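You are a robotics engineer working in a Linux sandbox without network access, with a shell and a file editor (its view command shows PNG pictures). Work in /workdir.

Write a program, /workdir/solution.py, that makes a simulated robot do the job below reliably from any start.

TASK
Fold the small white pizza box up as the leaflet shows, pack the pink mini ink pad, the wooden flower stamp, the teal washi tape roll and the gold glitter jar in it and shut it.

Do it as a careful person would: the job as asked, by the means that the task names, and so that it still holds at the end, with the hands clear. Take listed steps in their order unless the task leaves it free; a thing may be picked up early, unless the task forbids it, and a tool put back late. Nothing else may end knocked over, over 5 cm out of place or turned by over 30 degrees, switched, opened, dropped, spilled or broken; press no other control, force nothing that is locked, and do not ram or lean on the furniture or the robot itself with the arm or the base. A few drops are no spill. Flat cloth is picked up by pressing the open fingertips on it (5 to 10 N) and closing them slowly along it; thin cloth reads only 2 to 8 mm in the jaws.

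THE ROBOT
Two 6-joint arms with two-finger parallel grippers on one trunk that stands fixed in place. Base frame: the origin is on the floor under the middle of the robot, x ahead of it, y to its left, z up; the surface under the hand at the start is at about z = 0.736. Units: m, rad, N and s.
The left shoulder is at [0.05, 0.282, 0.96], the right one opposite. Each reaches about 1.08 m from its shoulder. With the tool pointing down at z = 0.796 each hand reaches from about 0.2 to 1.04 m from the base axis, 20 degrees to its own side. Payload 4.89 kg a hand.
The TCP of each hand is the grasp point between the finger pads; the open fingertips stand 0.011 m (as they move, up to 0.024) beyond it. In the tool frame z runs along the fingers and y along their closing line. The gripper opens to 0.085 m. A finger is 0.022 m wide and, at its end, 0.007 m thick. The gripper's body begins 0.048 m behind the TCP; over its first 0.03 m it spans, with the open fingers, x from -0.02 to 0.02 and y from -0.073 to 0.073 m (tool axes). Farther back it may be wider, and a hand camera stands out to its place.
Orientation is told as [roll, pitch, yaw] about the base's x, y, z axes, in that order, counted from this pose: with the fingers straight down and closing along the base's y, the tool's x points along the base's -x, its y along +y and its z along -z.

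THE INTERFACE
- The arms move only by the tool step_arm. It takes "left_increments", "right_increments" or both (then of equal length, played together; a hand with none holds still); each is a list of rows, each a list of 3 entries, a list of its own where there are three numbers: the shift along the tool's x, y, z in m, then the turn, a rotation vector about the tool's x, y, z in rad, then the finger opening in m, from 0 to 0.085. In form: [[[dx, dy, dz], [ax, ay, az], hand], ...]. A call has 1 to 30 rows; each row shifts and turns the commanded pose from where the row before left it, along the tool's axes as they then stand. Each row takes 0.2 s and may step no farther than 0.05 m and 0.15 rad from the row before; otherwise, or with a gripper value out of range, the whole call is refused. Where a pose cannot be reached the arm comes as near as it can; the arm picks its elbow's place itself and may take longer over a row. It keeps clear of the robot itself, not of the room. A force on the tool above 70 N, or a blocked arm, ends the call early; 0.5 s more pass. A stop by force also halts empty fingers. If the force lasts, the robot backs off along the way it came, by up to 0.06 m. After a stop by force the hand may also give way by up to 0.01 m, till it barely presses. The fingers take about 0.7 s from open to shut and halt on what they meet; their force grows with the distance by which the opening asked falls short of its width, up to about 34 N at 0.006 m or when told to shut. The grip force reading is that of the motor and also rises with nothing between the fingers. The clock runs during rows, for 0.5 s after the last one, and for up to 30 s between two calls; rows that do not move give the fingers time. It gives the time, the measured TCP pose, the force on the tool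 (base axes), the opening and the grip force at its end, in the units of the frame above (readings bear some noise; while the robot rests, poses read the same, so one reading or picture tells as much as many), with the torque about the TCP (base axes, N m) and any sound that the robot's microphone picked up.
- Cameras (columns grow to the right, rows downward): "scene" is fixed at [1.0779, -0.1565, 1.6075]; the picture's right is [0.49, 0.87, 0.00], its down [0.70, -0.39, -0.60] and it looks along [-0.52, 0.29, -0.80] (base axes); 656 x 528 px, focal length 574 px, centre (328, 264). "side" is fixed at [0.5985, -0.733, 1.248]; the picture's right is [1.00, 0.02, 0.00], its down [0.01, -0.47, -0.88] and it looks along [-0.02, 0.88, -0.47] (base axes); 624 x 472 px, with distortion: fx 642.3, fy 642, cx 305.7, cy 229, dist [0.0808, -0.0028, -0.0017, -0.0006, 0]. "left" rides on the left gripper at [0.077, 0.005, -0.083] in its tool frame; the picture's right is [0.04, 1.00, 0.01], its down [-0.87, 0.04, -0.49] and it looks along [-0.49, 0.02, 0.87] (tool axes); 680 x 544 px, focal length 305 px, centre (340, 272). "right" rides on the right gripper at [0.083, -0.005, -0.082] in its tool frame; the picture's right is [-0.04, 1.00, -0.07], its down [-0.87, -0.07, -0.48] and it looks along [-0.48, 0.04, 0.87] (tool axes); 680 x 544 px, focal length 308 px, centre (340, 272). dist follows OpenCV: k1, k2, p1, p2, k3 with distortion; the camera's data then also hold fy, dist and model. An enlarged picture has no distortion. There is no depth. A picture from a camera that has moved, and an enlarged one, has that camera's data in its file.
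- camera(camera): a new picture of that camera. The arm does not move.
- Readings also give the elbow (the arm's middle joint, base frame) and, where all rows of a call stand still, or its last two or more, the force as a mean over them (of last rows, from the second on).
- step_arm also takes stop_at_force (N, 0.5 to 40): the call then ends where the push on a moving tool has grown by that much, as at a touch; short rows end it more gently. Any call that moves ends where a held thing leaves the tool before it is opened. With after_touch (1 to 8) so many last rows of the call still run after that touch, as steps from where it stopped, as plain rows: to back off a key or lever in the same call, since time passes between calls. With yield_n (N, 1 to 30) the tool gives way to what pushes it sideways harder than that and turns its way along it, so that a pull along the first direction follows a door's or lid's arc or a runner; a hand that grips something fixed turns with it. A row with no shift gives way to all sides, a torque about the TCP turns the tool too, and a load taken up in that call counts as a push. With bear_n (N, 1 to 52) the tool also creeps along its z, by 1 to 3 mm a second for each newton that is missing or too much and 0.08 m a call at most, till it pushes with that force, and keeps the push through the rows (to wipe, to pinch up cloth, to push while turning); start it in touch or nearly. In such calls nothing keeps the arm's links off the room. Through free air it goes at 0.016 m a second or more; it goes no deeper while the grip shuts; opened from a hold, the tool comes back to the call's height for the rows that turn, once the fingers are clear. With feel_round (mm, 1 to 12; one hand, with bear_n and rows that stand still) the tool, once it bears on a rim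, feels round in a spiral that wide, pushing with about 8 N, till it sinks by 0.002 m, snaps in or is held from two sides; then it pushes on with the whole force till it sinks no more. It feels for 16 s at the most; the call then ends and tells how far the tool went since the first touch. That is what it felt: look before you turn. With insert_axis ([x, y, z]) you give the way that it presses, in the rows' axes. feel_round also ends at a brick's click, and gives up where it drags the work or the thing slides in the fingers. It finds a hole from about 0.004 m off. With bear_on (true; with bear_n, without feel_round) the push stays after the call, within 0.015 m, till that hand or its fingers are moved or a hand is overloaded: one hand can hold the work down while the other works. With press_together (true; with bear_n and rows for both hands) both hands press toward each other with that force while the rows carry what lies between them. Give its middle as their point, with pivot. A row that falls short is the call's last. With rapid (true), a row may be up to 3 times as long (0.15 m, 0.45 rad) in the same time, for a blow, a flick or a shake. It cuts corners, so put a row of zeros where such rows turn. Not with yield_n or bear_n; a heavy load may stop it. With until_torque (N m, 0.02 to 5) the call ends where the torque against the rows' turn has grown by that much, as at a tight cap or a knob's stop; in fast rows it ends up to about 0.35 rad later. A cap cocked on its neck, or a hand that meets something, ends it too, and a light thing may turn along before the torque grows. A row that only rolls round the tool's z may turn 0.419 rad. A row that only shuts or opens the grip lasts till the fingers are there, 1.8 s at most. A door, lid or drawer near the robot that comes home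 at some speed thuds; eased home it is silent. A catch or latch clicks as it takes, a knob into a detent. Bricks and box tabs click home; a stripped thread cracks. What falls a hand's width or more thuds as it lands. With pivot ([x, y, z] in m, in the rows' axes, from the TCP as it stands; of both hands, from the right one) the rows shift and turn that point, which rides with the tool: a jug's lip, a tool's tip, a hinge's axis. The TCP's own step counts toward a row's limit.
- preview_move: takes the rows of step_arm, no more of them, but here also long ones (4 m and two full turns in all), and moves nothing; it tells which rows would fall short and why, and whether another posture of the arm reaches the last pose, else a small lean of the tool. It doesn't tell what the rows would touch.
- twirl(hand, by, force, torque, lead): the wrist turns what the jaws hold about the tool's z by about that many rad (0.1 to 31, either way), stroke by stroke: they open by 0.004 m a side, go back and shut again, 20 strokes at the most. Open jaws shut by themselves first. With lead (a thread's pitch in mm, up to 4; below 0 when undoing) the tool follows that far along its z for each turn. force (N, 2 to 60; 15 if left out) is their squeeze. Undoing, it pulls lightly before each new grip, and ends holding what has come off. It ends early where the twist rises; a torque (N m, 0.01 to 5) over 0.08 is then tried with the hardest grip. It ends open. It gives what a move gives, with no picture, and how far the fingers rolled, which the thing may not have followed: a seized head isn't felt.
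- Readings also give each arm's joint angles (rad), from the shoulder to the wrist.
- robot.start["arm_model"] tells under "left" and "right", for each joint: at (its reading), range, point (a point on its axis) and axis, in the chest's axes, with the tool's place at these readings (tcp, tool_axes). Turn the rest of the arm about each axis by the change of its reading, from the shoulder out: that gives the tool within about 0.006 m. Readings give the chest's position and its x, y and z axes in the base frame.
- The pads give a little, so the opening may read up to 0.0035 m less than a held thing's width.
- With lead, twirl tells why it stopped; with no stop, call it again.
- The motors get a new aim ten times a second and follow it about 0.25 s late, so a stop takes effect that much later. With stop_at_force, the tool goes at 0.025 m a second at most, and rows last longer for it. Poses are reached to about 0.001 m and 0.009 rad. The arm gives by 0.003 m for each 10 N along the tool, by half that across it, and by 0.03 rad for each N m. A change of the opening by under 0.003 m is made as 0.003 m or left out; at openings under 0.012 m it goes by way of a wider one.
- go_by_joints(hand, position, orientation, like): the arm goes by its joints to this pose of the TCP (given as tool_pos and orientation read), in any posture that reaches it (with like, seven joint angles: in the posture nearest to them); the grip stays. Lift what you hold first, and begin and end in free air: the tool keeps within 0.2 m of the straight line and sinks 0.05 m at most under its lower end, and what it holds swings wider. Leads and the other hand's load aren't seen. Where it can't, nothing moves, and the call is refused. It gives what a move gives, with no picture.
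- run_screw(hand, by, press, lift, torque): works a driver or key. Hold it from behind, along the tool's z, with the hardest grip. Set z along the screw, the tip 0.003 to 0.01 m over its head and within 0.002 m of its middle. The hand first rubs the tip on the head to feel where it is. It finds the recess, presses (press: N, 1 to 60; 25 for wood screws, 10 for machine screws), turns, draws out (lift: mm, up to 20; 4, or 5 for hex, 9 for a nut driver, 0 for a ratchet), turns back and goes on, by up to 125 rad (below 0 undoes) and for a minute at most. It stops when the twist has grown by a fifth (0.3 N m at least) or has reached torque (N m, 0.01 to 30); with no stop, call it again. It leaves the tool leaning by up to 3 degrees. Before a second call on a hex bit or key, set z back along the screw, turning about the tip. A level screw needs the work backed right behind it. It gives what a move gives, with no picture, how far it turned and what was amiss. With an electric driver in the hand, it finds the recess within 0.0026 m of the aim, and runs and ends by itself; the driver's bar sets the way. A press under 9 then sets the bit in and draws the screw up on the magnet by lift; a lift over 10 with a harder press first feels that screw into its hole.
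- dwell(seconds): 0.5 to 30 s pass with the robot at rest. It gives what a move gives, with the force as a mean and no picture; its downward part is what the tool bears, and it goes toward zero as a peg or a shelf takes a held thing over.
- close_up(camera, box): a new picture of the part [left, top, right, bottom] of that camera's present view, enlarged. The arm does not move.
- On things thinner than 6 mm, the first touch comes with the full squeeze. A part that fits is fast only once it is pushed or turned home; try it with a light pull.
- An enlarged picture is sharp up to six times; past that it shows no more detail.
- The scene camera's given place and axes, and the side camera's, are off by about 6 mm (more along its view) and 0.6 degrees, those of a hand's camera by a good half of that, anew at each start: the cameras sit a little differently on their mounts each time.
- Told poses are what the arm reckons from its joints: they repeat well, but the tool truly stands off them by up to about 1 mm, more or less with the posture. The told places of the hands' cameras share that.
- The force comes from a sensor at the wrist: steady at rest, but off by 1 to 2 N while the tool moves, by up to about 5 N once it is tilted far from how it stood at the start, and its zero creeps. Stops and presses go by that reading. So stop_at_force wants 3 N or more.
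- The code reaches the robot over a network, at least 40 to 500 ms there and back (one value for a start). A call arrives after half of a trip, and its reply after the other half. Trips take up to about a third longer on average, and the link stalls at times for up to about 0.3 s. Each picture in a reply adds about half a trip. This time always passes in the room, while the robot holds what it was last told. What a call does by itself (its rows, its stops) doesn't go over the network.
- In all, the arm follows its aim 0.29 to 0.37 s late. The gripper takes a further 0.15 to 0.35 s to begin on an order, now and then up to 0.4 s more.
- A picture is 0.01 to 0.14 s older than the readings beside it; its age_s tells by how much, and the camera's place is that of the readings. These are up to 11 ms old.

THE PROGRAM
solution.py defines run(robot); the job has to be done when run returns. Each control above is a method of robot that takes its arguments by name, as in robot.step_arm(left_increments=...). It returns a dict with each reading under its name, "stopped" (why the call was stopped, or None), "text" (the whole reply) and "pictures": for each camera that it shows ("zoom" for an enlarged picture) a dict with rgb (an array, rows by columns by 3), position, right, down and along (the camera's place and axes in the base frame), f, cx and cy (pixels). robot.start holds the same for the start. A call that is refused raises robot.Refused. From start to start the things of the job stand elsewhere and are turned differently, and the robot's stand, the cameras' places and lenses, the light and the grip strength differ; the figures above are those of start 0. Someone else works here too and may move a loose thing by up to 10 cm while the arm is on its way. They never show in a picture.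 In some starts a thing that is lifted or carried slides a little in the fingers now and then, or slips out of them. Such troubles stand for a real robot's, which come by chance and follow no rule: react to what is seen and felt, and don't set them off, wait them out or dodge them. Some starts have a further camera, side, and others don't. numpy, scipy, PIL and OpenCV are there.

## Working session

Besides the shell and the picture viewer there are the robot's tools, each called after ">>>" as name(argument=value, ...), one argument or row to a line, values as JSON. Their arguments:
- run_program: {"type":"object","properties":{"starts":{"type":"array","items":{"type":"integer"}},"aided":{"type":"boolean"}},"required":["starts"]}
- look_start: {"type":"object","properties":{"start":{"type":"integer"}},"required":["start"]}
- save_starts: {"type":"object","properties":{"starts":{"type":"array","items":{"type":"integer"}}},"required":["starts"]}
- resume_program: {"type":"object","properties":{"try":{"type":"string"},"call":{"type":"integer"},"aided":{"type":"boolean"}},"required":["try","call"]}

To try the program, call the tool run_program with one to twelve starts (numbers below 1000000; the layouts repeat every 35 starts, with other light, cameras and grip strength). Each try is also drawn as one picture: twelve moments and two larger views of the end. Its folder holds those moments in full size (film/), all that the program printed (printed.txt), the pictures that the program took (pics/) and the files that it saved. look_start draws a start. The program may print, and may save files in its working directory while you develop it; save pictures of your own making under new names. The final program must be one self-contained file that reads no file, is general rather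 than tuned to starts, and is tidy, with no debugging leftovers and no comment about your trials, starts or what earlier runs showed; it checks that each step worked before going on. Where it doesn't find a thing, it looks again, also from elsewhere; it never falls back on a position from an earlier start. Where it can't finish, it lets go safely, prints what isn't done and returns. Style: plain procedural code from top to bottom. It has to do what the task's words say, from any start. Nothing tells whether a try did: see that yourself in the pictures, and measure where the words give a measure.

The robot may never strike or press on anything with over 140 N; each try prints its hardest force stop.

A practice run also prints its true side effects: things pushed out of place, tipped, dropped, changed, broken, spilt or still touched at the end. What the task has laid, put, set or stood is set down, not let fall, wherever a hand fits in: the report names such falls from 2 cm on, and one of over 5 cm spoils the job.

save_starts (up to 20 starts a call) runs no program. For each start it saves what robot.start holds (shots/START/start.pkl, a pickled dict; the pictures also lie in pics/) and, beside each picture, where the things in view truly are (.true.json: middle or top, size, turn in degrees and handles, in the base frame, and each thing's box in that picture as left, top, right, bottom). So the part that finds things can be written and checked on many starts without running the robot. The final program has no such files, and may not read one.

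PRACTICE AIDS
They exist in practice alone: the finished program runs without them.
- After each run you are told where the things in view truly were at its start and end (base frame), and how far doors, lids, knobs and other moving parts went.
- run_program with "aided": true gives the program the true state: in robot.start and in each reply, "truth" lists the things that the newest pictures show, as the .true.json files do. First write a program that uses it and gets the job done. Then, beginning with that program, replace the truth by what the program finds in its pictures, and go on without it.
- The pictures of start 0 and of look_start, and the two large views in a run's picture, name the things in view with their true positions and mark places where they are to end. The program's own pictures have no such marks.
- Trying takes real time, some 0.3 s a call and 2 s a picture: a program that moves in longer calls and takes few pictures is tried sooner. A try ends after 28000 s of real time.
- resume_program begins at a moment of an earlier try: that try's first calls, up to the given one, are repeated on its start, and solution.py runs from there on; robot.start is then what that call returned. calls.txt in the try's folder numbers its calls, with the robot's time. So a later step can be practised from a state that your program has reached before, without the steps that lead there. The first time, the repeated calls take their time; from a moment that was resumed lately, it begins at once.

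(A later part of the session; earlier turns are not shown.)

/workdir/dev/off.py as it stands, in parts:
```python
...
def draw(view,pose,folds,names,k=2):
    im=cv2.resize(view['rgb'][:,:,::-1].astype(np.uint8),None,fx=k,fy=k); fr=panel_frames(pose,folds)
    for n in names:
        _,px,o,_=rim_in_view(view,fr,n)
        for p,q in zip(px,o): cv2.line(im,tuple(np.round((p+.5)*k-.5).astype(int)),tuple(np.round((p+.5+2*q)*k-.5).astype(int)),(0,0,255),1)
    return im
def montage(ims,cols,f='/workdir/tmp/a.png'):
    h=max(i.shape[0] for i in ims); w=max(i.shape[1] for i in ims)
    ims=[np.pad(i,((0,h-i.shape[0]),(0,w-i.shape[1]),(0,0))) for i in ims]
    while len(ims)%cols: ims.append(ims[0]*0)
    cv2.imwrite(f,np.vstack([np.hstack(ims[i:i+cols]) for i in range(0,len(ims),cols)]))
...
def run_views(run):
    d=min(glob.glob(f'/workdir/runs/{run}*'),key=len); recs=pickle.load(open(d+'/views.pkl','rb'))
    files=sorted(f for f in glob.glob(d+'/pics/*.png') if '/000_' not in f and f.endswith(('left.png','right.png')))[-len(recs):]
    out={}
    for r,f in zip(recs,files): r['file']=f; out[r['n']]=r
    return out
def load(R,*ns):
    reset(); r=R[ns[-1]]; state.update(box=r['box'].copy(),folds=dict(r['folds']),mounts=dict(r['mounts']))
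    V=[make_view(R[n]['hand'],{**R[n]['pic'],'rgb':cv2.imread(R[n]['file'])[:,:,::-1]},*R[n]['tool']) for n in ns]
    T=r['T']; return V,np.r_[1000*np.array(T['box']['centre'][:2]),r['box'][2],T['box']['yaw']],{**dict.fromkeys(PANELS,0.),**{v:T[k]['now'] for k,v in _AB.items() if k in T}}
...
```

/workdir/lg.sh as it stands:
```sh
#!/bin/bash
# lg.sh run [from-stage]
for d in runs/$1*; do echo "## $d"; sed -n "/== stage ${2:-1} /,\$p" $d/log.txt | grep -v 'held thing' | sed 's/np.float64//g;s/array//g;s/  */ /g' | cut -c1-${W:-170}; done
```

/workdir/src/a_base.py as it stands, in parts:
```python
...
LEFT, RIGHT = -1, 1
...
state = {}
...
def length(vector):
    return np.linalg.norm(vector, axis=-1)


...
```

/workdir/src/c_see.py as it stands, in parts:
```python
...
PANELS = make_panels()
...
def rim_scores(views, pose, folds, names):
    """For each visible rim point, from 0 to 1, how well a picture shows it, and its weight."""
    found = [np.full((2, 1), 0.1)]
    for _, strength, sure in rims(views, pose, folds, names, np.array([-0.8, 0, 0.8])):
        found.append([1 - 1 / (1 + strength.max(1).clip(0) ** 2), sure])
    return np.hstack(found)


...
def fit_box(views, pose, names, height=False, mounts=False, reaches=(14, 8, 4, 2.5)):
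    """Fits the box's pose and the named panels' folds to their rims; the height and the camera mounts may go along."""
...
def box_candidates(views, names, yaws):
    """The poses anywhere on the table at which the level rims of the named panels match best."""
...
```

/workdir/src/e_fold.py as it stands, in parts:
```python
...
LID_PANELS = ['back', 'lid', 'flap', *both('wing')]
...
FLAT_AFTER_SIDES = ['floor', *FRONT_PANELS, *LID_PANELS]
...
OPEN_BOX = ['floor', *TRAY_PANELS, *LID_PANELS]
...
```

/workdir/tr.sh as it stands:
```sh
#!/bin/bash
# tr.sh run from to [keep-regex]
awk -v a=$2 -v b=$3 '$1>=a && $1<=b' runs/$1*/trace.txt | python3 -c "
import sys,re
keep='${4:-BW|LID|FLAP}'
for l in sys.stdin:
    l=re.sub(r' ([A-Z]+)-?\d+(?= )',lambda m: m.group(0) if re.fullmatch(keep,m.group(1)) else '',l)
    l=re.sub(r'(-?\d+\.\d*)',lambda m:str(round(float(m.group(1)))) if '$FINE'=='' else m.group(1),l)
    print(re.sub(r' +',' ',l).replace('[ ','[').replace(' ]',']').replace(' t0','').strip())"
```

```bash
cd /workdir && ./lg.sh 050_start13 9; ./lg.sh 050_start66; ./lg.sh 050_start43 6
```

```text
## runs/050_start13
[199 439s] == stage 9 make_room_for ('lid', ['back', 'lid', [667.9 113.1 730.1 -86.7]
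[199 439s] best_pose [579.9 121.1 730.1 -86. ]
[211 465s] look d [1.1 1. 0.3] q0.81 | LS90 RS88 LBE80 RBE80 LFE90 RFE90 WT79 IW100 true [ 0. -1. 2.9] y-86 t0
[211 465s] best_pose [573. 122.1 730.1 -86. ]
[211 465s] == stage 10 fold_back_wall () [581. 122.1 730.1 -85.7]
[233 535s] look d [ 0.9 1.5 -0.3] q0.77 FLOOR=39 | LS88 RS88 LBE83 RBE83 LFE90 RFE90 WT79 IW100 true [ 0.9 -1. 2.3] y-86 t41
[233 535s] == stage 11 fold_panel (('wing', 1), 1, (72.35, [581.9 123.6 730.1 -86. ]
[250 571s] search_box (([582.3, 127.6, 730.1, -86. ]), (0.6579522897563101))
[250 571s] look d [ 0.4 4. -0. ] q0.66 RW=23 | LS88 RS88 LBE83 RBE83 LFE90 RFE90 WT79 RW26 true [ 0.9 -1.3 2.3] y-86 t41
[264 618s] search_box (([582.5, 127.4, 730.1, -85.9]), (0.6679033481861248))
[264 618s] look d [ 0.2 -0.1 0.1] q0.67 RW=95 | LS88 RS88 LBE83 RBE83 LFE90 RFE90 WT79 RW97 true [ 0.8 -1.5 2.3] y-86 t41
[264 618s] == stage 12 fold_panel (('wing', -1), -1, (-72. [582.5 127.4 730.1 -85.9]
[280 655s] search_box (([583.3, 124.6, 730.1, -85.9]), (0.7182465915513343))
[280 655s] look d [ 0.8 -2.9 -0. ] q0.72 LW=26 | LS88 RS88 LBE83 RBE83 RFE90 BW40 WT79 LW26 RW97 true [ 0.9 -0.4 3.4] y-86 t40
[295 702s] search_box (([583.3, 124.7, 730.1, -86. ]), (0.7190862467933553))
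[295 702s] look d [-0. 0.1 -0.1] q0.72 LW=96 | LS88 RS88 LBE83 RBE83 LFE90 RFE90 WT79 LW96 RW97 true [ 1. -0.4 3.4] y-86 t40
[295 702s] == stage 13 fold_panel ('flap', -1, (-15, 273.7 [583.3 124.7 730.1 -86. ]
[311 736s] search_box (([582.4, 124.8, 730.1, -86.1]), (0.6020401170764897))
[325 755s] search_box (([582. , 125.2, 730.1, -86.1]), (0.6543865187932815))
[330 765s] search_box (([582.4, 124.7, 730.1, -86.1]), (0.6164556274124058))
[343 783s] search_box (([582.2, 125. , 730.1, -86.1]), (0.6311880328083727))
[348 793s] search_box (([582.5, 124.6, 730.1, -86.1]), (0.6049027512718285))
[360 810s] search_box (([582.1, 124.9, 730.1, -86. ]), (0.6380361032078167))
## runs/050_start66
[0 0s] == stage 1 find_blank () [ 0. 0. 740. -90.]
[12 12s] search_box (([820.3, 186. , 729.2, -16.9]), (0.6407336031916939))
[14 32s] >> ["stopped in row 28 (left hand): the force on the tool changed by as much as was asked; the commanded pos
## runs/050_start43
[117 274s] == stage 6 fold_ears (1,) [491.9 274.4 742.2 -85.3]
[138 324s] look d [0.5 0.5 0.1] q0.86 RS=84 RFE=82 RBE=82 | LS87 RS85 LBE81 RBE81 LFE81 RFE81 true [-0.1 -0.4 1.8] y-85 t0
[138 324s] == stage 7 make_room_for ('front', ['floor', 'fro [492.4 274.9 742.2 -85.1]
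[138 324s] best_pose [492.4 274.9 742.2 -82. ]
[138 324s] == stage 8 fold_front () [492.4 274.9 742.2 -85.1]
[153 355s] look d [4.9 1.3 0. ] q0.89 IW=25 | LS87 RS85 LBE81 RBE81 LFE81 RFE80 IW25 true [ 0.3 -0.3 1.8] y-85 t0
[175 403s] >> ["stopped in row 2 (left hand): the force on the tool changed by as much as was asked (hand on the other 
[180 408s] search_box (([436.8, 291.6, 742.2, -70.2]), (0.8994248077351584))
[185 416s] look d [-61. 15.4 14.9] q0.89 | LS84 RS85 LBE81 RBE81 LFE82 RFE83 FW52 WT30 IW74 true [0.9 0.5 1.8] y-70 t0
[212 462s] search_box (([417. , 264. , 742.2, -71.8]), (0.8871926276381884))
[212 462s] look d [-19.3 -27.7 -1.7] q0.89 | LS86 RS85 LBE81 RBE81 LFE83 RFE83 FW52 WT31 IW74 true [0. 0. 1.8] y-72 t0
[239 513s] search_box (([426.4, 238. , 742.2, -70.7]), (0.8926467070504953))
[239 513s] look d [ 9.4 -26.1 1.2] q0.89 | LS86 RS85 LBE81 RBE81 LFE84 RFE83 FW52 WT32 IW74 true [-0.2 -0.3 1.8] y-71 t0
[265 561s] search_box (([425.8, 215.7, 742.2, -65. ]), (0.8989035192596688))
[265 561s] look d [ -0.6 -22.3 5.7] q0.90 | LS86 RS85 LBE80 RBE81 LFE84 RFE83 FW52 WT32 IW74 true [-0.2 0.3 1.8] y-65 t0
[292 612s] search_box (([427.7, 186.2, 742.2, -59. ]), (0.4710173501261235))
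[306 631s] search_box (([430.9, 185.7, 742.2, -57.4]), (0.7598137372458297))
[310 642s] search_box (([431. , 182.6, 742.2, -57.8]), (0.440949923613877))
[322 659s] search_box (([431.1, 185.6, 742.2, -57.4]), (0.7028676109367715))
[327 670s] search_box (([431.2, 182.4, 742.2, -57.8]), (0.4259411258815993))
[341 689s] search_box (([431.2, 185.8, 742.2, -57.4]), (0.702863000802004))
```

```bash
cd /workdir && ./lg.sh 050_start36 14; ./lg.sh 050_start50 14
```

```text
## runs/050_start36
[321 764s] == stage 14 make_room_for ('packing', ['floor', (' [410.1 96.7 746.9 -86. ]
[321 764s] best_pose [410.1 96.7 746.9 -86. ]
[321 764s] == stage 15 tip_back () [410.1 96.7 746.9 -86. ]
[328 780s] look d [-1. 0. -0.] q0.79 | LS88 RS88 LBE84 RBE84 RFE90 BW43 FLAP57 LW96 RW97 true [ 0.6 -1.1 2.1] y-86 t0
[328 780s] == stage 16 pack_things () [409. 96.7 746.9 -86. ]
[341 795s] spot 400 t87/1 s85/1 g97/1 i79/1
[347 823s] look d [-0.5 -0.4 0. ] q0.73 | LS88 RS88 LBE84 RBE84 LFE90 RFE90 WT81 IW98 LW96 RW97 true [ 0.3 -0.6 2.1] y-86 t0
[347 823s] spot 62
[347 823s] best_pose [408.6 96.3 746.9 -86. ]
[348 832s] pack glitter jar [ 7.8 70. ]
[352 839s] spot 150 t91/2 i77/3 s81/2 g93/1
[352 839s] footing 8.0
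[367 877s] look d [ 0.1 -0.1 0. ] q0.74 | LS88 RS88 LBE84 RBE84 LFE90 RFE90 WT81 IW98 LW96 RW97 true [ 0.2 -0.7 2.1] y-86 t0
[367 877s] spot 62 g78/6
[367 877s] best_pose [408.7 96.2 746.9 -86. ]
[368 885s] pack tape roll [ 7.5 90. ]
[372 893s] spot 150 t91/1 i68/3 s68/2
[372 893s] footing 8.0
[386 932s] look d [0.3 0.3 0. ] q0.76 | LS88 RS88 LBE84 RBE84 LFE90 RFE90 WT81 IW98 LW96 RW97 true [ 0.4 -1. 2.1] y-86 t0
[386 932s] spot 62 t83/1 g82/6
[386 932s] best_pose [409. 96.5 746.9 -86. ]
[387 941s] pack ink pad [ 7.9 35. ]
[391 949s] spot 150 i87/1 s74/2
[391 949s] footing 8.0
[406 989s] search_box (([409. , 96.4, 746.9, -85.9]), (0.7125262898147939))
[406 989s] look d [-0. -0.1 -0. ] q0.71 | LS88 RS88 LBE84 RBE84 LFE90 RFE90 WT81 IW98 LW96 RW97 true [ 0.3 -1. 2.1] y-86 t0
[406 989s] spot 62 t83/1 i77/1 g89/1
[406 989s] best_pose [409. 96.4 746.9 -86. ]
[407 1002s] pack stamp [ 7.2 120. ]
[411 1010s] spot 150 s79/1
[411 1010s] footing 8.0
[416 1024s] search_box (([409.4, 95.6, 746.9, -86.3]), (0.6575062641000586))
[416 1024s] look d [ 0.5 -0.8 -0.4] q0.66 | LS88 LBE84 LFE90 BW43 FW89 WT81 IW98 LW96 true [-0.5 -1.4 2.1] y-86 t0
[416 1024s] spot 62 i78/1 t83/2 g90/2
[416 1024s] best_pose [409.4 95.6 746.9 -86. ]
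[417 1036s] pack stamp [ 7.2 120. ]
[421 1043s] spot 150 s79/1
[421 1043s] footing 8.0
[426 1057s] search_box (([409.5, 95.6, 746.9, -86.2]), (0.6943591511212547))
[426 1057s] look d [ 0. -0. 0.1] q0.69 | LS88 LBE84 LFE90 BW43 FW89 WT81 IW98 LW96 true [-0.5 -1.4 2.1] y-86 t0
[426 1057s] spot 62 i76/2 t82/1 g86/2
[426 1057s] best_pose [409.5 95.6 746.9 -86. ]
[427 1069s] pack stamp [ 7.2 120. ]
[431 1076s] spot 150 s80/1
[431 1076s] footing 8.0
[436 1089s] search_box (([409.3, 95.8, 746.9, -86.2]), (0.6780591494206338))
[436 1089s] look d [-0.2 0.2 -0.1] q0.68 | LS88 LBE84 LFE90 BW43 FW89 WT81 IW98 LW96 true [-0.3 -1.3 2.1] y-86 t0
[436 1089s] spot 62 i76/2 t83/0 g90/1
[436 1089s] best_pose [409.3 95.8 746.9 -86. ]
[437 1102s] pack stamp [ 7.2 120. ]
[441 1108s] spot 150 s79/2
[441 1108s] footing 8.0
[446 1122s] search_box (([409.2, 95.7, 746.9, -86.3]), (0.6749500124714021))
[446 1122s] look d [-0.1 -0. -0. ] q0.67 | LS88 LBE84 LFE90 BW43 FW89 WT81 IW98 LW96 true [-0.4 -1.2 2.1] y-86 t0
[446 1122s] spot 62 i77/2 t83/1 g91/1
[446 1122s] best_pose [409.2 95.7 746.9 -86. ]
[447 1134s] pack stamp [ 7.2 120. ]
[451 1140s] spot 150 s80/1
[451 1140s] footing 8.0
[456 1153s] search_box (([409.2, 95.5, 746.9, -86.3]), (0.680245212425882))
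[456 1153s] look d [ 0. -0.3 -0. ] q0.68 | LS88 LBE84 LFE90 BW43 FW89 WT81 IW98 LW96 true [-0.6 -1.2 2.1] y-86 t0
[456 1153s] spot 62 i77/2 t83/1 g92/1
[456 1153s] best_pose [409.2 95.5 746.9 -86. ]
[457 1166s] pack stamp [ 7.2 120. ]
[461 1172s] spot 150 s80/2
[461 1172s] footing 8.0
[466 1186s] search_box (([409.5, 95.5, 746.9, -86.2]), (0.6789787925730617))
[466 1186s] look d [0.3 0. 0.1] q0.68 | LS88 LBE84 LFE90 BW43 FW89 WT81 IW98 LW96 true [-0.6 -1.5 2.1] y-86 t0
[466 1186s] spot 62 i76/2 t83/2 g92/2
[466 1186s] best_pose [409.5 95.5 746.9 -86. ]
[467 1198s] pack stamp [ 7.2 120. ]
[471 1204s] spot 150 s79/2
[471 1204s] footing 8.0
[476 1218s] search_box (([409.2, 95.7, 746.9, -86.3]), (0.6833967047172356))
[476 1218s] look d [-0.4 0.2 -0.1] q0.68 | LS88 LBE84 LFE90 BW43 FW89 WT81 IW98 LW96 true [-0.4 -1.1 2.1] y-86 t0
[476 1218s] spot 62 i77/1 t82/0 g89/1
[476 1218s] best_pose [409.2 95.7 746.9 -86. ]
[477 1230s] pack stamp [ 7.2 120. ]
[481 1236s] spot 150 s79/2
[481 1236s] footing 8.0
[486 1250s] search_box (([409.2, 95.6, 746.9, -86.2]), (0.6742112665014821))
[486 1250s] look d [ 0. -0.1 0.1] q0.67 | LS88 LBE84 LFE90 BW43 FW89 WT81 IW98 LW96 true [-0.5 -1.2 2.1] y-86 t0
[486 1250s] spot 62 i76/2 t83/1 g91/1
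[486 1250s] best_pose [409.2 95.6 746.9 -86. ]
[487 1262s] pack stamp [ 7.2 120. ]
[491 1268s] spot 150 s80/1
[491 1268s] footing 8.0
[496 1282s] search_box (([409.2, 95.6, 746.9, -86.3]), (0.6777369877346887))
[496 1282s] look d [ 0. 0. -0.] q0.68 | LS88 LBE84 LFE90 BW43 FW89 WT81 IW98 LW96 true [-0.4 -1.2 2.1] y-86 t0
[496 1282s] spot 62 i75/2 t83/1 g88/1
[496 1282s] best_pose [409.2 95.6 746.9 -86. ]
[497 1294s] pack stamp [ 7.2 120. ]
[501 1300s] spot 150 s80/1
[501 1300s] footing 8.0
[506 1314s] search_box (([409.3, 95.4, 746.9, -86.3]), (0.6883512364892443))
[506 1314s] look d [ 0.2 -0.2 -0.1] q0.69 | LS88 LBE84 LFE90 BW43 FW89 WT81 IW98 LW96 true [-0.7 -1.3 2.1] y-86 t0
[506 1314s] spot 62 i76/1 t83/1 g90/1
[506 1314s] best_pose [409.3 95.4 746.9 -86. ]
[507 1326s] pack stamp [ 7.2 120. ]
[511 1332s] spot 150 s79/1
[511 1332s] footing 8.0
## runs/050_start50
[378 881s] == stage 14 make_room_for ('packing', ['floor', (' [605.7 177. 731.3 -81.6]
[378 881s] best_pose [605.7 177. 731.3 -86. ]
[378 881s] == stage 15 tip_back () [605.7 177. 731.3 -81.6]
[385 897s] look d [-1. -0.5 0. ] q0.86 | LS88 RS88 LBE84 RBE84 LFE90 BW43 FLAP58 LW95 RW94 true [ 0.4 -0.7 1.7] y-81 t0
[385 897s] == stage 16 pack_things () [604.6 176.5 731.3 -81.6]
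[399 913s] spot 400 g92/1 s84/1 t84/1 i87/2
[405 942s] look d [ 0.1 -0.1 0. ] q0.86 | LS88 RS88 LBE84 RBE84 LFE90 RFE90 WT79 IW100 LW95 RW94 true [ 0.2 -0.7 1.7] y-81 t0
[405 942s] spot 62
[405 942s] best_pose [604.7 176.4 731.3 -86. ]
[406 951s] pack glitter jar [ 8. 50.]
[410 959s] spot 150 t88/2 i86/1 s85/1 g94/1
[410 959s] footing 8.0
[425 1000s] look d [-0.1 0.1 0.1] q0.84 | LS88 RS88 LBE84 RBE84 LFE90 RFE90 WT79 IW100 LW95 RW94 true [ 0.3 -0.7 1.7] y-81 t0
[425 1000s] spot 62 g91/1
[425 1000s] best_pose [604.6 176.4 731.3 -86. ]
[426 1009s] pack tape roll [ 7.8 60. ]
[430 1018s] spot 150 t90/1 i88/2 s77/1
[430 1018s] footing 8.0
[444 1058s] look d [ 0. -0.1 0. ] q0.85 | LS88 RS88 LBE84 RBE84 LFE90 RFE90 WT79 IW100 LW95 RW94 true [ 0.2 -0.7 1.7] y-81 t0
[444 1058s] spot 62 t75/1 g92/1
[444 1058s] best_pose [604.6 176.3 731.3 -86. ]
[445 1068s] pack stamp [ 7.7 15. ]
[449 1076s] spot 150 i90/1 s84/1
[449 1076s] footing 8.0
[464 1116s] look d [ 0. 0.1 -0. ] q0.81 | LS88 RS88 LBE84 RBE84 LFE90 RFE90 WT79 IW100 LW95 RW94 true [ 0.3 -0.7 1.7] y-81 t0
[464 1116s] spot 62 t75/1 s90/1 g92/1
[464 1116s] best_pose [604.6 176.4 731.3 -86. ]
[465 1126s] pack ink pad [ 7.7 80. ]
[469 1134s] spot 150 i89/1
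[469 1134s] footing 8.0
[485 1177s] look d [ 0.1 -0.2 0. ] q0.77 | LS88 RS88 LBE84 RBE84 LFE90 RFE90 WT79 IW100 LW95 RW94 true [ 0.1 -0.8 1.7] y-81 t0
[485 1177s] spot 62 t75/1 i77/1 s90/1 g93/1
[485 1177s] == stage 17 shut_box () [604.8 176.3 731.3 -81.5]
[509 1239s] lid_height 39.5
[519 1259s] lid_height 39.5
[528 1278s] lid_height 39.5
[537 1297s] lid_height 39.5
```

```bash
cd /workdir && ./tr.sh 050_start36 406 420 X; sed -n '409,414p' runs/050_start36/calls.txt | cut -c1-400; grep -n "^\[41[0-6] " runs/050_start36/log.txt | cut -c1-250
```

```text
407 l[-200 -21 220] F[2 0 1] g85 true [0 -1 2] y-86
408 r[376 12 170] F[-1 -1 0] g85 true [0 -1 2] y-86
409 r[376 12 163] F[0 -1 0] g85 true [0 -1 2] y-86
410 true [0 -1 2] y-86
412 r[342 6 176] F[0 0 0] g49 true [0 -1 2] y-86
413 l[-192 -19 217] F[1 0 0] g85 r[341 6 170] F[0 -1 0] g85 true [0 -1 2] y-86
414 true [0 -1 2] y-86
417 l[-200 -20 220] F[1 0 0] g85 true [0 -1 2] y-86
418 r[374 15 170] F[-1 -1 0] g85 true [0 -1 2] y-86
419 r[375 15 163] F[0 -1 0] g85 true [0 -1 2] y-86
420 true [0 -1 2] y-86
409 1009.2 s step_arm
410 1010.3 s dwell
411 1010.4 s camera
412 1020.8 s step_arm
413 1022.7 s step_arm
414 1023.8 s dwell
77:[411 1010s] spot 150 s79/1
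78:[411 1010s] footing 8.0
79:[416 1024s] search_box (array([409.4,  95.6, 746.9, -86.3]), np.float64(0.6575062641000586))
80:[416 1024s] look d [ 0.5 -0.8 -0.4] q0.66 | LS88 LBE84 LFE90 BW43 FW89 WT81 IW98 LW96 true [-0.5 -1.4  2.1] y-86 t0
81:[416 1024s] spot 62 i78/1 t83/2 g90/2
82:[416 1024s] best_pose [409.4  95.6 746.9 -86. ]
```

```bash
cd /workdir && ./tr.sh 050_start43 153 212 'FW|WT|IW'; grep -n "^\[175 " runs/050_start43/log.txt | cut -c1-350
```

```text
154 l[-1 40 86] F[-2 2 1] g0 true [0 0 2] y-85
155 l[4 40 13] F[-2 2 1] g0 true [0 0 2] y-85
156 l[5 40 8] F[0 -4 32] g0 true [0 0 2] y-85
157 l[5 40 8] F[0 -4 32] g0 true [0 0 2] y-85
158 r[0 -182 82] F[0 0 0] g0 o32 IW25 true [0 0 2] y-85
159 r[0 -181 4] F[0 0 1] g0 o32 IW25 true [0 0 2] y-85
160 r[0 -141 25] F[0 -4 2] g0 o31 FW2 WT11 IW77 true [-1 1 2] y-85
161 r[0 -68 52] F[0 0 4] g0 o31 FW87 WT10 IW74 true [-1 1 2] y-85
162 r[0 -74 53] F[0 0 5] g13 o31 FW88 WT11 IW74 true [-1 1 2] y-85
163 r[0 -77 54] F[0 0 4] g20 o31 FW88 WT10 IW73 true [-1 1 2] y-85
164 r[0 -80 53] F[0 0 5] g28 o31 FW89 WT10 IW73 true [-1 1 2] y-85
165 r[0 -71 46] F[2 0 5] g29 o31 FW91 WT11 IW75 true [-1 1 2] y-85
166 r[0 -71 38] F[2 0 8] g30 o31 FW91 WT12 IW98 true [-1 1 2] y-85
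167 r[-1 -71 30] F[1 1 5] g28 o31 FW91 WT10 IW114 true [-1 1 2] y-85
168 r[0 -71 27] F[2 2 6] g26 o31 FW90 WT11 IW120 true [-1 1 2] y-85
169 r[0 -70 26] F[0 2 8] g24 o31 FW90 WT14 IW122 true [-1 1 2] y-85
170 r[0 -71 25] F[0 2 10] g22 o31 FW90 WT17 IW123 true [-1 1 2] y-85
171 r[0 -72 24] F[2 2 11] g20 o31 FW90 WT23 IW125 true [-1 1 2] y-85
172 r[0 -71 13] F[-1 3 6] g25 o31 FW91 WT26 IW126 true [-1 1 2] y-85
173 r[0 -75 9] F[-2 6 0] g15 o32 FW91 WT44 IW125 true [-1 1 2] y-85
174 l[-45 -64 70] F[21 61 -2] g0 o63 FW91 WT58 IW121 true [-27 -26 7] y-79 t10
175 l[-47 -68 69] F[-2 4 3] g0 FW91 WT59 IW121 true [-27 -29 5] y-79 t9
176 l[-84 -113 171] F[-1 2 0] g85 r[83 -110 174] F[0 1 2] g85 FW52 WT30 IW74 true [-20 -59 2] y-70
177 l[-91 -109 185] F[-1 2 1] g85 r[90 -110 185] F[0 1 2] g85 FW52 WT30 IW74 true [-20 -59 2] y-70
178 FW52 WT30 IW74 true [-20 -59 2] y-70
181 l[-71 -18 186] F[-1 2 1] g85 r[90 -110 185] F[0 2 2] g85 FW52 WT30 IW74 true [1 0 2] y-70
182 l[-70 -18 185] F[-1 2 1] g85 r[90 -110 185] F[0 2 2] g85 FW52 WT30 IW74 true [1 0 2] y-70
183 FW52 WT30 IW74 true [1 0 2] y-70
186 l[-1 40 86] F[-1 2 1] g0 FW52 WT30 IW74 true [1 0 2] y-70
187 l[5 41 13] F[-1 2 2] g0 FW52 WT30 IW74 true [1 0 2] y-70
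188 l[5 41 8] F[0 -3 32] g0 FW52 WT30 IW74 true [1 0 2] y-70
189 l[5 41 8] F[0 -4 35] g0 FW52 WT30 IW74 true [1 0 2] y-70
190 r[0 -87 73] F[1 1 1] g75 o35 FW52 WT30 IW74 true [1 0 2] y-70
191 r[1 -86 35] F[2 1 2] g75 o36 FW52 WT30 IW74 true [1 0 2] y-70
192 r[0 -52 48] F[1 -1 -1] g76 o35 FW81 WT30 IW74 true [1 0 2] y-70
193 r[0 -58 50] F[1 0 0] g66 o35 FW81 WT30 IW74 true [1 0 2] y-70
194 r[0 -62 48] F[2 0 1] g55 o35 FW81 WT30 IW74 true [1 0 2] y-70
195 r[0 -66 46] F[2 0 0] g46 o35 FW81 WT30 IW74 true [1 0 2] y-70
196 r[1 -70 44] F[1 1 0] g38 o34 FW81 WT30 IW74 true [1 0 2] y-70
197 r[1 -72 43] F[1 0 2] g33 o35 FW81 WT30 IW74 true [1 0 2] y-70
198 r[1 -74 44] F[1 0 0] g29 o34 FW79 WT30 IW74 true [1 0 2] y-70
199 r[1 -74 35] F[2 1 3] g29 o34 FW78 WT34 IW84 true [1 0 2] y-70
200 r[0 -73 30] F[1 2 5] g29 o34 FW82 WT34 IW93 true [1 0 2] y-70
201 r[0 -73 25] F[0 2 4] g26 o35 FW85 WT38 IW102 true [1 0 2] y-70
202 r[1 -73 23] F[1 2 3] g23 o35 FW87 WT40 IW106 true [1 0 2] y-70
203 r[1 -74 20] F[0 2 3] g20 o35 FW88 WT44 IW112 true [1 0 2] y-70
204 r[1 -75 19] F[-1 2 1] g17 o35 FW90 WT45 IW119 true [1 0 2] y-70
205 r[0 -75 10] F[-1 1 2] g24 o35 FW89 WT46 IW116 true [1 0 2] y-70
206 r[1 -77 10] F[0 5 0] g9 o35 FW91 WT57 IW122 true [1 0 2] y-70
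207 l[-43 -65 69] F[-1 3 1] g0 FW91 WT59 IW120 true [0 1 1] y-70 t1
208 l[-64 -18 174] F[-1 2 1] g85 r[85 -111 173] F[-1 2 1] g85 FW52 WT31 IW74 true [20 -28 2] y-72
209 l[-70 -18 185] F[-1 3 1] g85 r[90 -110 186] F[0 1 1] g85 FW52 WT31 IW74 true [20 -28 2] y-72
210 FW52 WT31 IW74 true [20 -28 2] y-72
26:[175 403s] >> ["stopped in row 2 (left hand): the force on the tool changed by as much as was asked (hand on the other 
```

```bash
cd /workdir && ls runs/050_start43 runs/050_start43/film; sed -n '172,177p' runs/050_start43/calls.txt | cut -c1-400; python3 - <<'E'
import pickle
d=pickle.load(open('shots/8/start.pkl','rb'))
import numpy as np
np.set_printoptions(precision=3,suppress=True)
for h in ('left','right'):
    m=d['arm_model'][h]; print(h, m if not isinstance(m,dict) else {k:v for k,v in m.items()})
print({k:v for k,v in d.items() if 'joint' in k or 'elbow' in k})
E
```

```text
runs/050_start43:
calls.txt
film
film.png
log.txt
pics
printed.txt
solution.py
state_1.pkl
state_2.pkl
state_3.pkl
state_4.pkl
state_5.pkl
state_6.pkl
state_7.pkl
state_8.pkl
trace.txt
views.pkl

runs/050_start43/film:
00_0s.png
01_32s.png
02_70s.png
03_96s.png
04_131s.png
05_168s.png
06_227s.png
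07_282s.png
08_355s.png
09_441s.png
10_580s.png
11_699s.png
172 397.9 s step_arm
173 399.7 s step_arm
174 402.2 s step_arm
175 403.4 s step_arm
176 406.2 s step_arm
177 407.3 s step_arm
left {'at': [-0.40701, -0.01815, 0.0, 1.74515, 1.727, 1.57045, -0.40684], 'range': [[-2.96706, 2.96706], [-1.65806, 1.95477], [0.0, 0.0], [0.03491, 2.86234], [-1.15192, 4.76475], [-2.96706, 2.96706], [-3.05433, 3.05433]], 'point': [[0.06, 0.42, 0.0], [0.1146, 0.2933, 0.0], [0.1146, 0.2933, 0.0], [0.0557, 0.4105, 0.4249], [0.4113, 0.5638, 0.364], [0.4616, 0.4472, 0.364], [0.5534, 0.4867, 0.264]], 'axis': [[0.0, 0.0, -1.0], [-0.3959, 0.9183, 0.0], [0.0, 0.0, 0.0], [-0.3959, 0.9183, 0.0], [0.3959, -0.9183, 0.0], [0.9183, 0.3959, 0.0001], [-0.0002, 0.0003, 1.0]], 'slides': [False, False, False, False, False, False, False], 'tcp': [0.5534, 0.4867, 0.1219], 'tool_axes': [[-1.0, -0.0001, -0.0002], [-0.0001, 1.0, -0.0003], [0.0002, -0.0003, -1.0]]}
right {'at': [0.43912, 0.30124, 0.0, 1.40324, 1.70396, 1.57045, 0.4393], 'range': [[-2.96706, 2.96706], [-1.65806, 1.95477], [0.0, 0.0], [0.03491, 2.86234], [-1.15192, 4.76475], [-2.96706, 2.96706], [-3.05433, 3.05433]], 'point': [[0.06, -0.42, 0.0], [0.0013, -0.2951, 0.0], [0.0013, -0.2951, 0.0], [0.1712, -0.36, 0.4059], [0.5228, -0.1949, 0.3536], [0.4688, -0.0799, 0.3536], [0.5593, -0.0374, 0.2535]], 'axis': [[0.0, 0.0, 1.0], [-0.4252, 0.9051, 0.0], [0.0, 0.0, 0.0], [-0.4252, 0.9051, 0.0], [0.4252, -0.9051, 0.0], [-0.9051, -0.4252, 0.0006], [-0.0007, 0.0001, -1.0]], 'slides': [False, False, False, False, False, False, False], 'tcp': [0.5592, -0.0374, 0.1114], 'tool_axes': [[-1.0, 0.0001, 0.0007], [0.0001, 1.0, 0.0001], [-0.0007, 0.0001, -1.0]]}
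{'left_joint angles': [-0.407, -0.017, 0.0, 1.745, 1.726, 1.571, -0.407], 'left_elbow': [0.056, 0.4111, 1.3849], 'right_joint angles': [0.44, 0.302, 0.0, 1.403, 1.703, 1.571, 0.44], 'right_elbow': [0.171, -0.36, 1.366]}
```

```bash
cd /workdir && cat > tmp/q1.py <<'E'
exec(open('/workdir/dev/off.py').read())
R=run_views('050_start13'); V,p,f=load(R,310,311)
print(state['box'],p,{k:round(v) for k,v in state['folds'].items()},{k:round(v) for k,v in f.items()})
pose,folds,m=fit_box(V,state['box'],OPEN_BOX); print(pose,m,{k:round(v) for k,v in folds.items()})
for n in OPEN_BOX:
    s,w=rim_scores(V,pose,folds,[n]); print(n,round(s@w/w.sum(),2),round(w.sum()))
for c in box_candidates(V,OPEN_BOX,state['box'][3]+np.arange(-60,61,3)):
    r=fit_box(V,c,OPEN_BOX); print(c,r[0],round(r[2],2))
montage([draw(v,pose,folds,OPEN_BOX) for v in V],1)
E
python3 tmp/q1.py
```

```text
[583.3  124.71 730.13 -86.05] [602.   125.   730.13 -86.  ] {'floor': 40, 'front': 90, 'top': 80, 'inner': 99, 'back': 0, 'lid': 0, 'flap': 28, ('side', -1): 89, ('side', 1): 87, ('front ear', -1): 82, ('front ear', 1): 81, ('back ear', -1): 83, ('back ear', 1): 82, ('wing', -1): 96, ('wing', 1): 96} {'floor': 0, 'front': 89, 'top': 79, 'inner': 100, 'back': 40, 'lid': 0, 'flap': 30, ('side', -1): 88, ('side', 1): 88, ('front ear', -1): 90, ('front ear', 1): 90, ('back ear', -1): 83, ('back ear', 1): 83, ('wing', -1): 96, ('wing', 1): 97}
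[582.64 124.86 730.13 -86.14] 0.5947115398216115 {'floor': 40, 'front': 90, 'top': 80, 'inner': 99, 'back': 0, 'lid': 0, 'flap': 28, ('side', -1): 89, ('side', 1): 87, ('front ear', -1): 82, ('front ear', 1): 81, ('back ear', -1): 83, ('back ear', 1): 82, ('wing', -1): 96, ('wing', 1): 96}
floor 0.83 3
('side', -1) 0.1 40
('side', 1) 0.95 37
('back ear', -1) 0.63 31
('back ear', 1) 0.66 31
back 0.71 36
lid 0.63 12
flap 0.53 36
('wing', -1) 0.48 61
('wing', 1) 0.76 59
[584.   124.   730.13 -86.05] [582.65 124.86 730.13 -86.14] 0.59
[600.   120.   730.13 -83.05] [582.64 124.89 730.13 -86.15] 0.59
[584.   140.   730.13 -89.05] [582.65 124.89 730.13 -86.15] 0.59
[592.   104.   730.13 -80.05] [582.65 124.87 730.13 -86.14] 0.59
[600.   136.   730.13 -89.05] [582.67 124.91 730.13 -86.16] 0.6
[616.   120.   730.13 -83.05] [585.56 123.77 730.13 -85.8 ] 0.55
```

View /workdir/tmp/a.png

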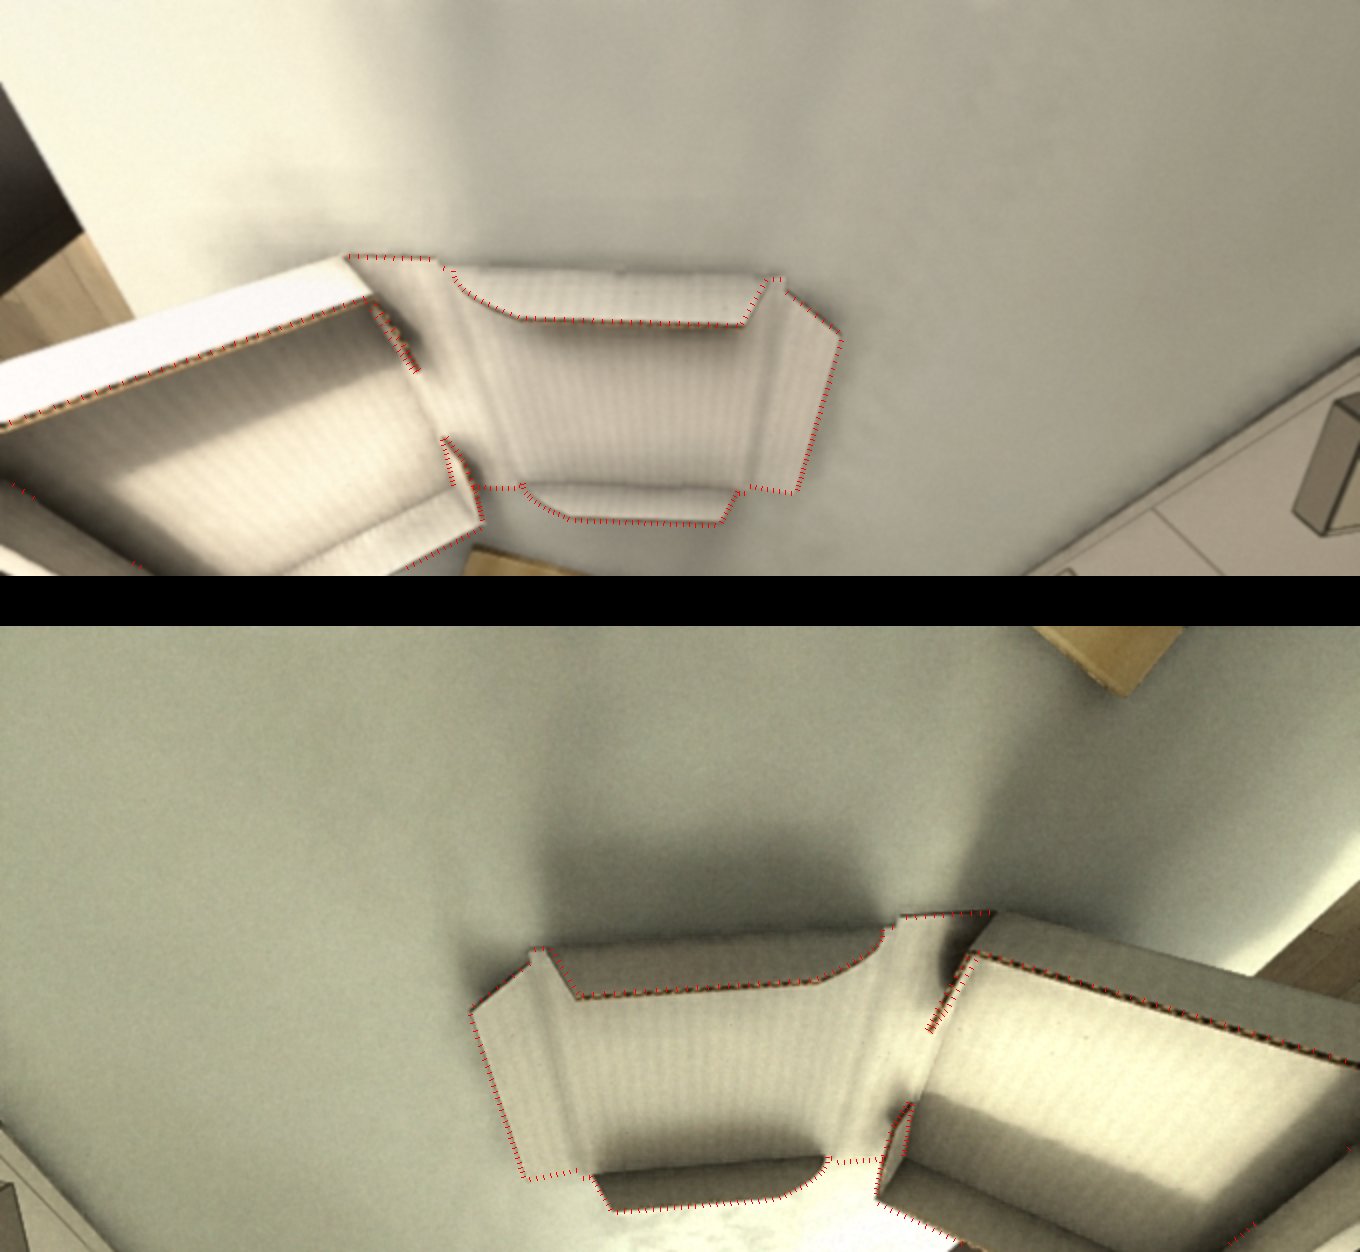

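```bash
cd /workdir && nproc && ls -d runs/*/views.pkl && cat dev/ed.py && cat > tmp/q2.py <<'E'
import os
os.environ['OMP_NUM_THREADS']='1';os.environ['OPENBLAS_NUM_THREADS']='1'
exec(open('/workdir/dev/off.py').read())
cv2.setNumThreads(1)
from multiprocessing import Pool
def job(run):
    R=run_views(run); out=[]
    for n in sorted(R):
        if n+1 in R and R[n]['hand']==LEFT and n>25:
            V,p,f=load(R,n,n+1); F=state['folds']
            if V[0]['eye'][2]-p[2]>330 or F['lid'] or f['lid']>5: continue
            names=OPEN_BOX if (F['floor'] or F['back']) else LID_PANELS if F['front']>80 else FLAT_AFTER_SIDES if F['side',1] else PANELS
            if 0<F['front']<80: continue
            pose,folds,m=fit_box(V,state['box'],names)
            fal=[]
            for d in ((30,0,0,0),(-40,0,0,0),(0,25,0,0),(0,0,0,12),(15,-15,0,-6)):
                q,_,mm=fit_box(V,pose+d,names)
                if length(q[:2]-pose[:2])>6 or abs(q[3]-pose[3])>3: fal.append(mm)
            out.append(f"{'O' if names is OPEN_BOX else 'L' if names is LID_PANELS else 'F'}{100*m:.0f}/{100*max(fal+[0]):.0f}")
    return run+' '+' '.join(out)
runs=[d.split('/')[1] for d in sorted(glob.glob('runs/*/views.pkl')) if d[5:8]>=sys.argv[1]]
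with Pool(4) as P:
    for l in P.imap(job,runs): print(l)
E
time python3 tmp/q2.py 046
```

```text
2
runs/043_start0/views.pkl
runs/043_start22/views.pkl
runs/043_start27/views.pkl
runs/043_start3/views.pkl
runs/045_start22/views.pkl
runs/045_start3/views.pkl
runs/045_start31/views.pkl
runs/046_start13/views.pkl
runs/046_start22/views.pkl
runs/046_start3/views.pkl
runs/046_start31/views.pkl
runs/048_start22/views.pkl
runs/049_start22/views.pkl
runs/050_start13/views.pkl
runs/050_start36/views.pkl
runs/050_start43/views.pkl
runs/050_start50/views.pkl
runs/050_start66/views.pkl
import re,glob
def sub(a,b,count=1):
    hits=[f for f in sorted(glob.glob('/workdir/src/*.py')) if a in open(f).read()]
    n=sum(open(f).read().count(a) for f in hits)
    assert n==count or (count==0 and n), (n,a)
    for f in hits:
        s=open(f).read(); open(f,'w').write(s.replace(a,b))
def put(name,code=''):
    """replace a top-level function"""
    for f in sorted(glob.glob('/workdir/src/*.py')):
        s=open(f).read(); m=re.search(r'^def '+name+r'\(.*?(?=^\S|\Z)',s,re.S|re.M)
        if m: open(f,'w').write(s[:m.start()]+(code.strip('\n')+'\n\n\n' if code else '')+s[m.end():]); return
    raise KeyError(name)
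046_start13 F67/18 F86/54 F85/40 F86/38 F85/40 F84/40 F85/40 F85/40 F85/40 F85/41
046_start22 F7/9 F93/24 F92/41 F93/37 F92/38 F93/38 F88/39 F91/38 F92/36 F87/40 L96/49 L95/47 O89/32 O89/32 O83/28 O85/32 O82/29 O79/30 O80/36 O81/34 O83/33
046_start3 F92/51 F93/55 F93/43 F93/43 F93/43 F86/44 F89/41 F91/41 F91/44 F88/46 L94/51 O89/33 O89/33 O84/30 O86/31 O83/32 O82/33 O79/38 O80/47 O76/41
046_start31 F15/21 F87/39 F26/86 F91/51 F93/41 F92/41 F93/44 F91/44 F92/42 F93/42 F92/40 F86/42 L91/48 L92/47 O7/11 O60/39 O10/16 O62/43 O11/16 O61/40 O11/13 O63/41
048_start22 O84/37 O83/36 O81/34 O81/34 O77/33 O74/29
049_start22 
050_start13 F67/18 F87/42 F88/38 F87/40 F87/41 F83/43 F86/43 F87/42 F86/42 F81/51 L86/47 L81/42 O72/29 O73/29 O65/25 O69/27 O73/29 O69/29 O59/23 O61/21 O60/20
050_start36 F91/43 F90/48 F89/43 F87/37 F86/42 F83/37 F85/39 F87/40 F82/41 L90/46 L90/43 O88/29 O88/29 O82/27 O84/29 O81/28 O83/33 O79/30 O80/27 O79/34 O73/37 O74/36 O76/35 O71/33 O66/39 O69/41 O68/42 O67/43 O68/43 O68/42 O68/41 O67/40 O68/43 O69/41
050_start43 F90/49 F89/33 F88/38 F88/37 F83/35 F85/38 F86/36 F82/54
050_start50 F52/21 F82/29 F16/20 F81/47 F86/45 F85/45 F87/39 F84/37 F84/38 F81/41 F83/41 F85/41 F84/40 F82/45 F76/40 L75/41 L76/42 O80/28 O80/28 O76/27 O79/30 O79/27 O82/33 O79/23 O82/24 O86/38 O86/41 O84/40 O85/39 O81/37 O77/34
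050_start66 
real	2m25.394s
user	4m41.203s
sys	0m0.624s
```

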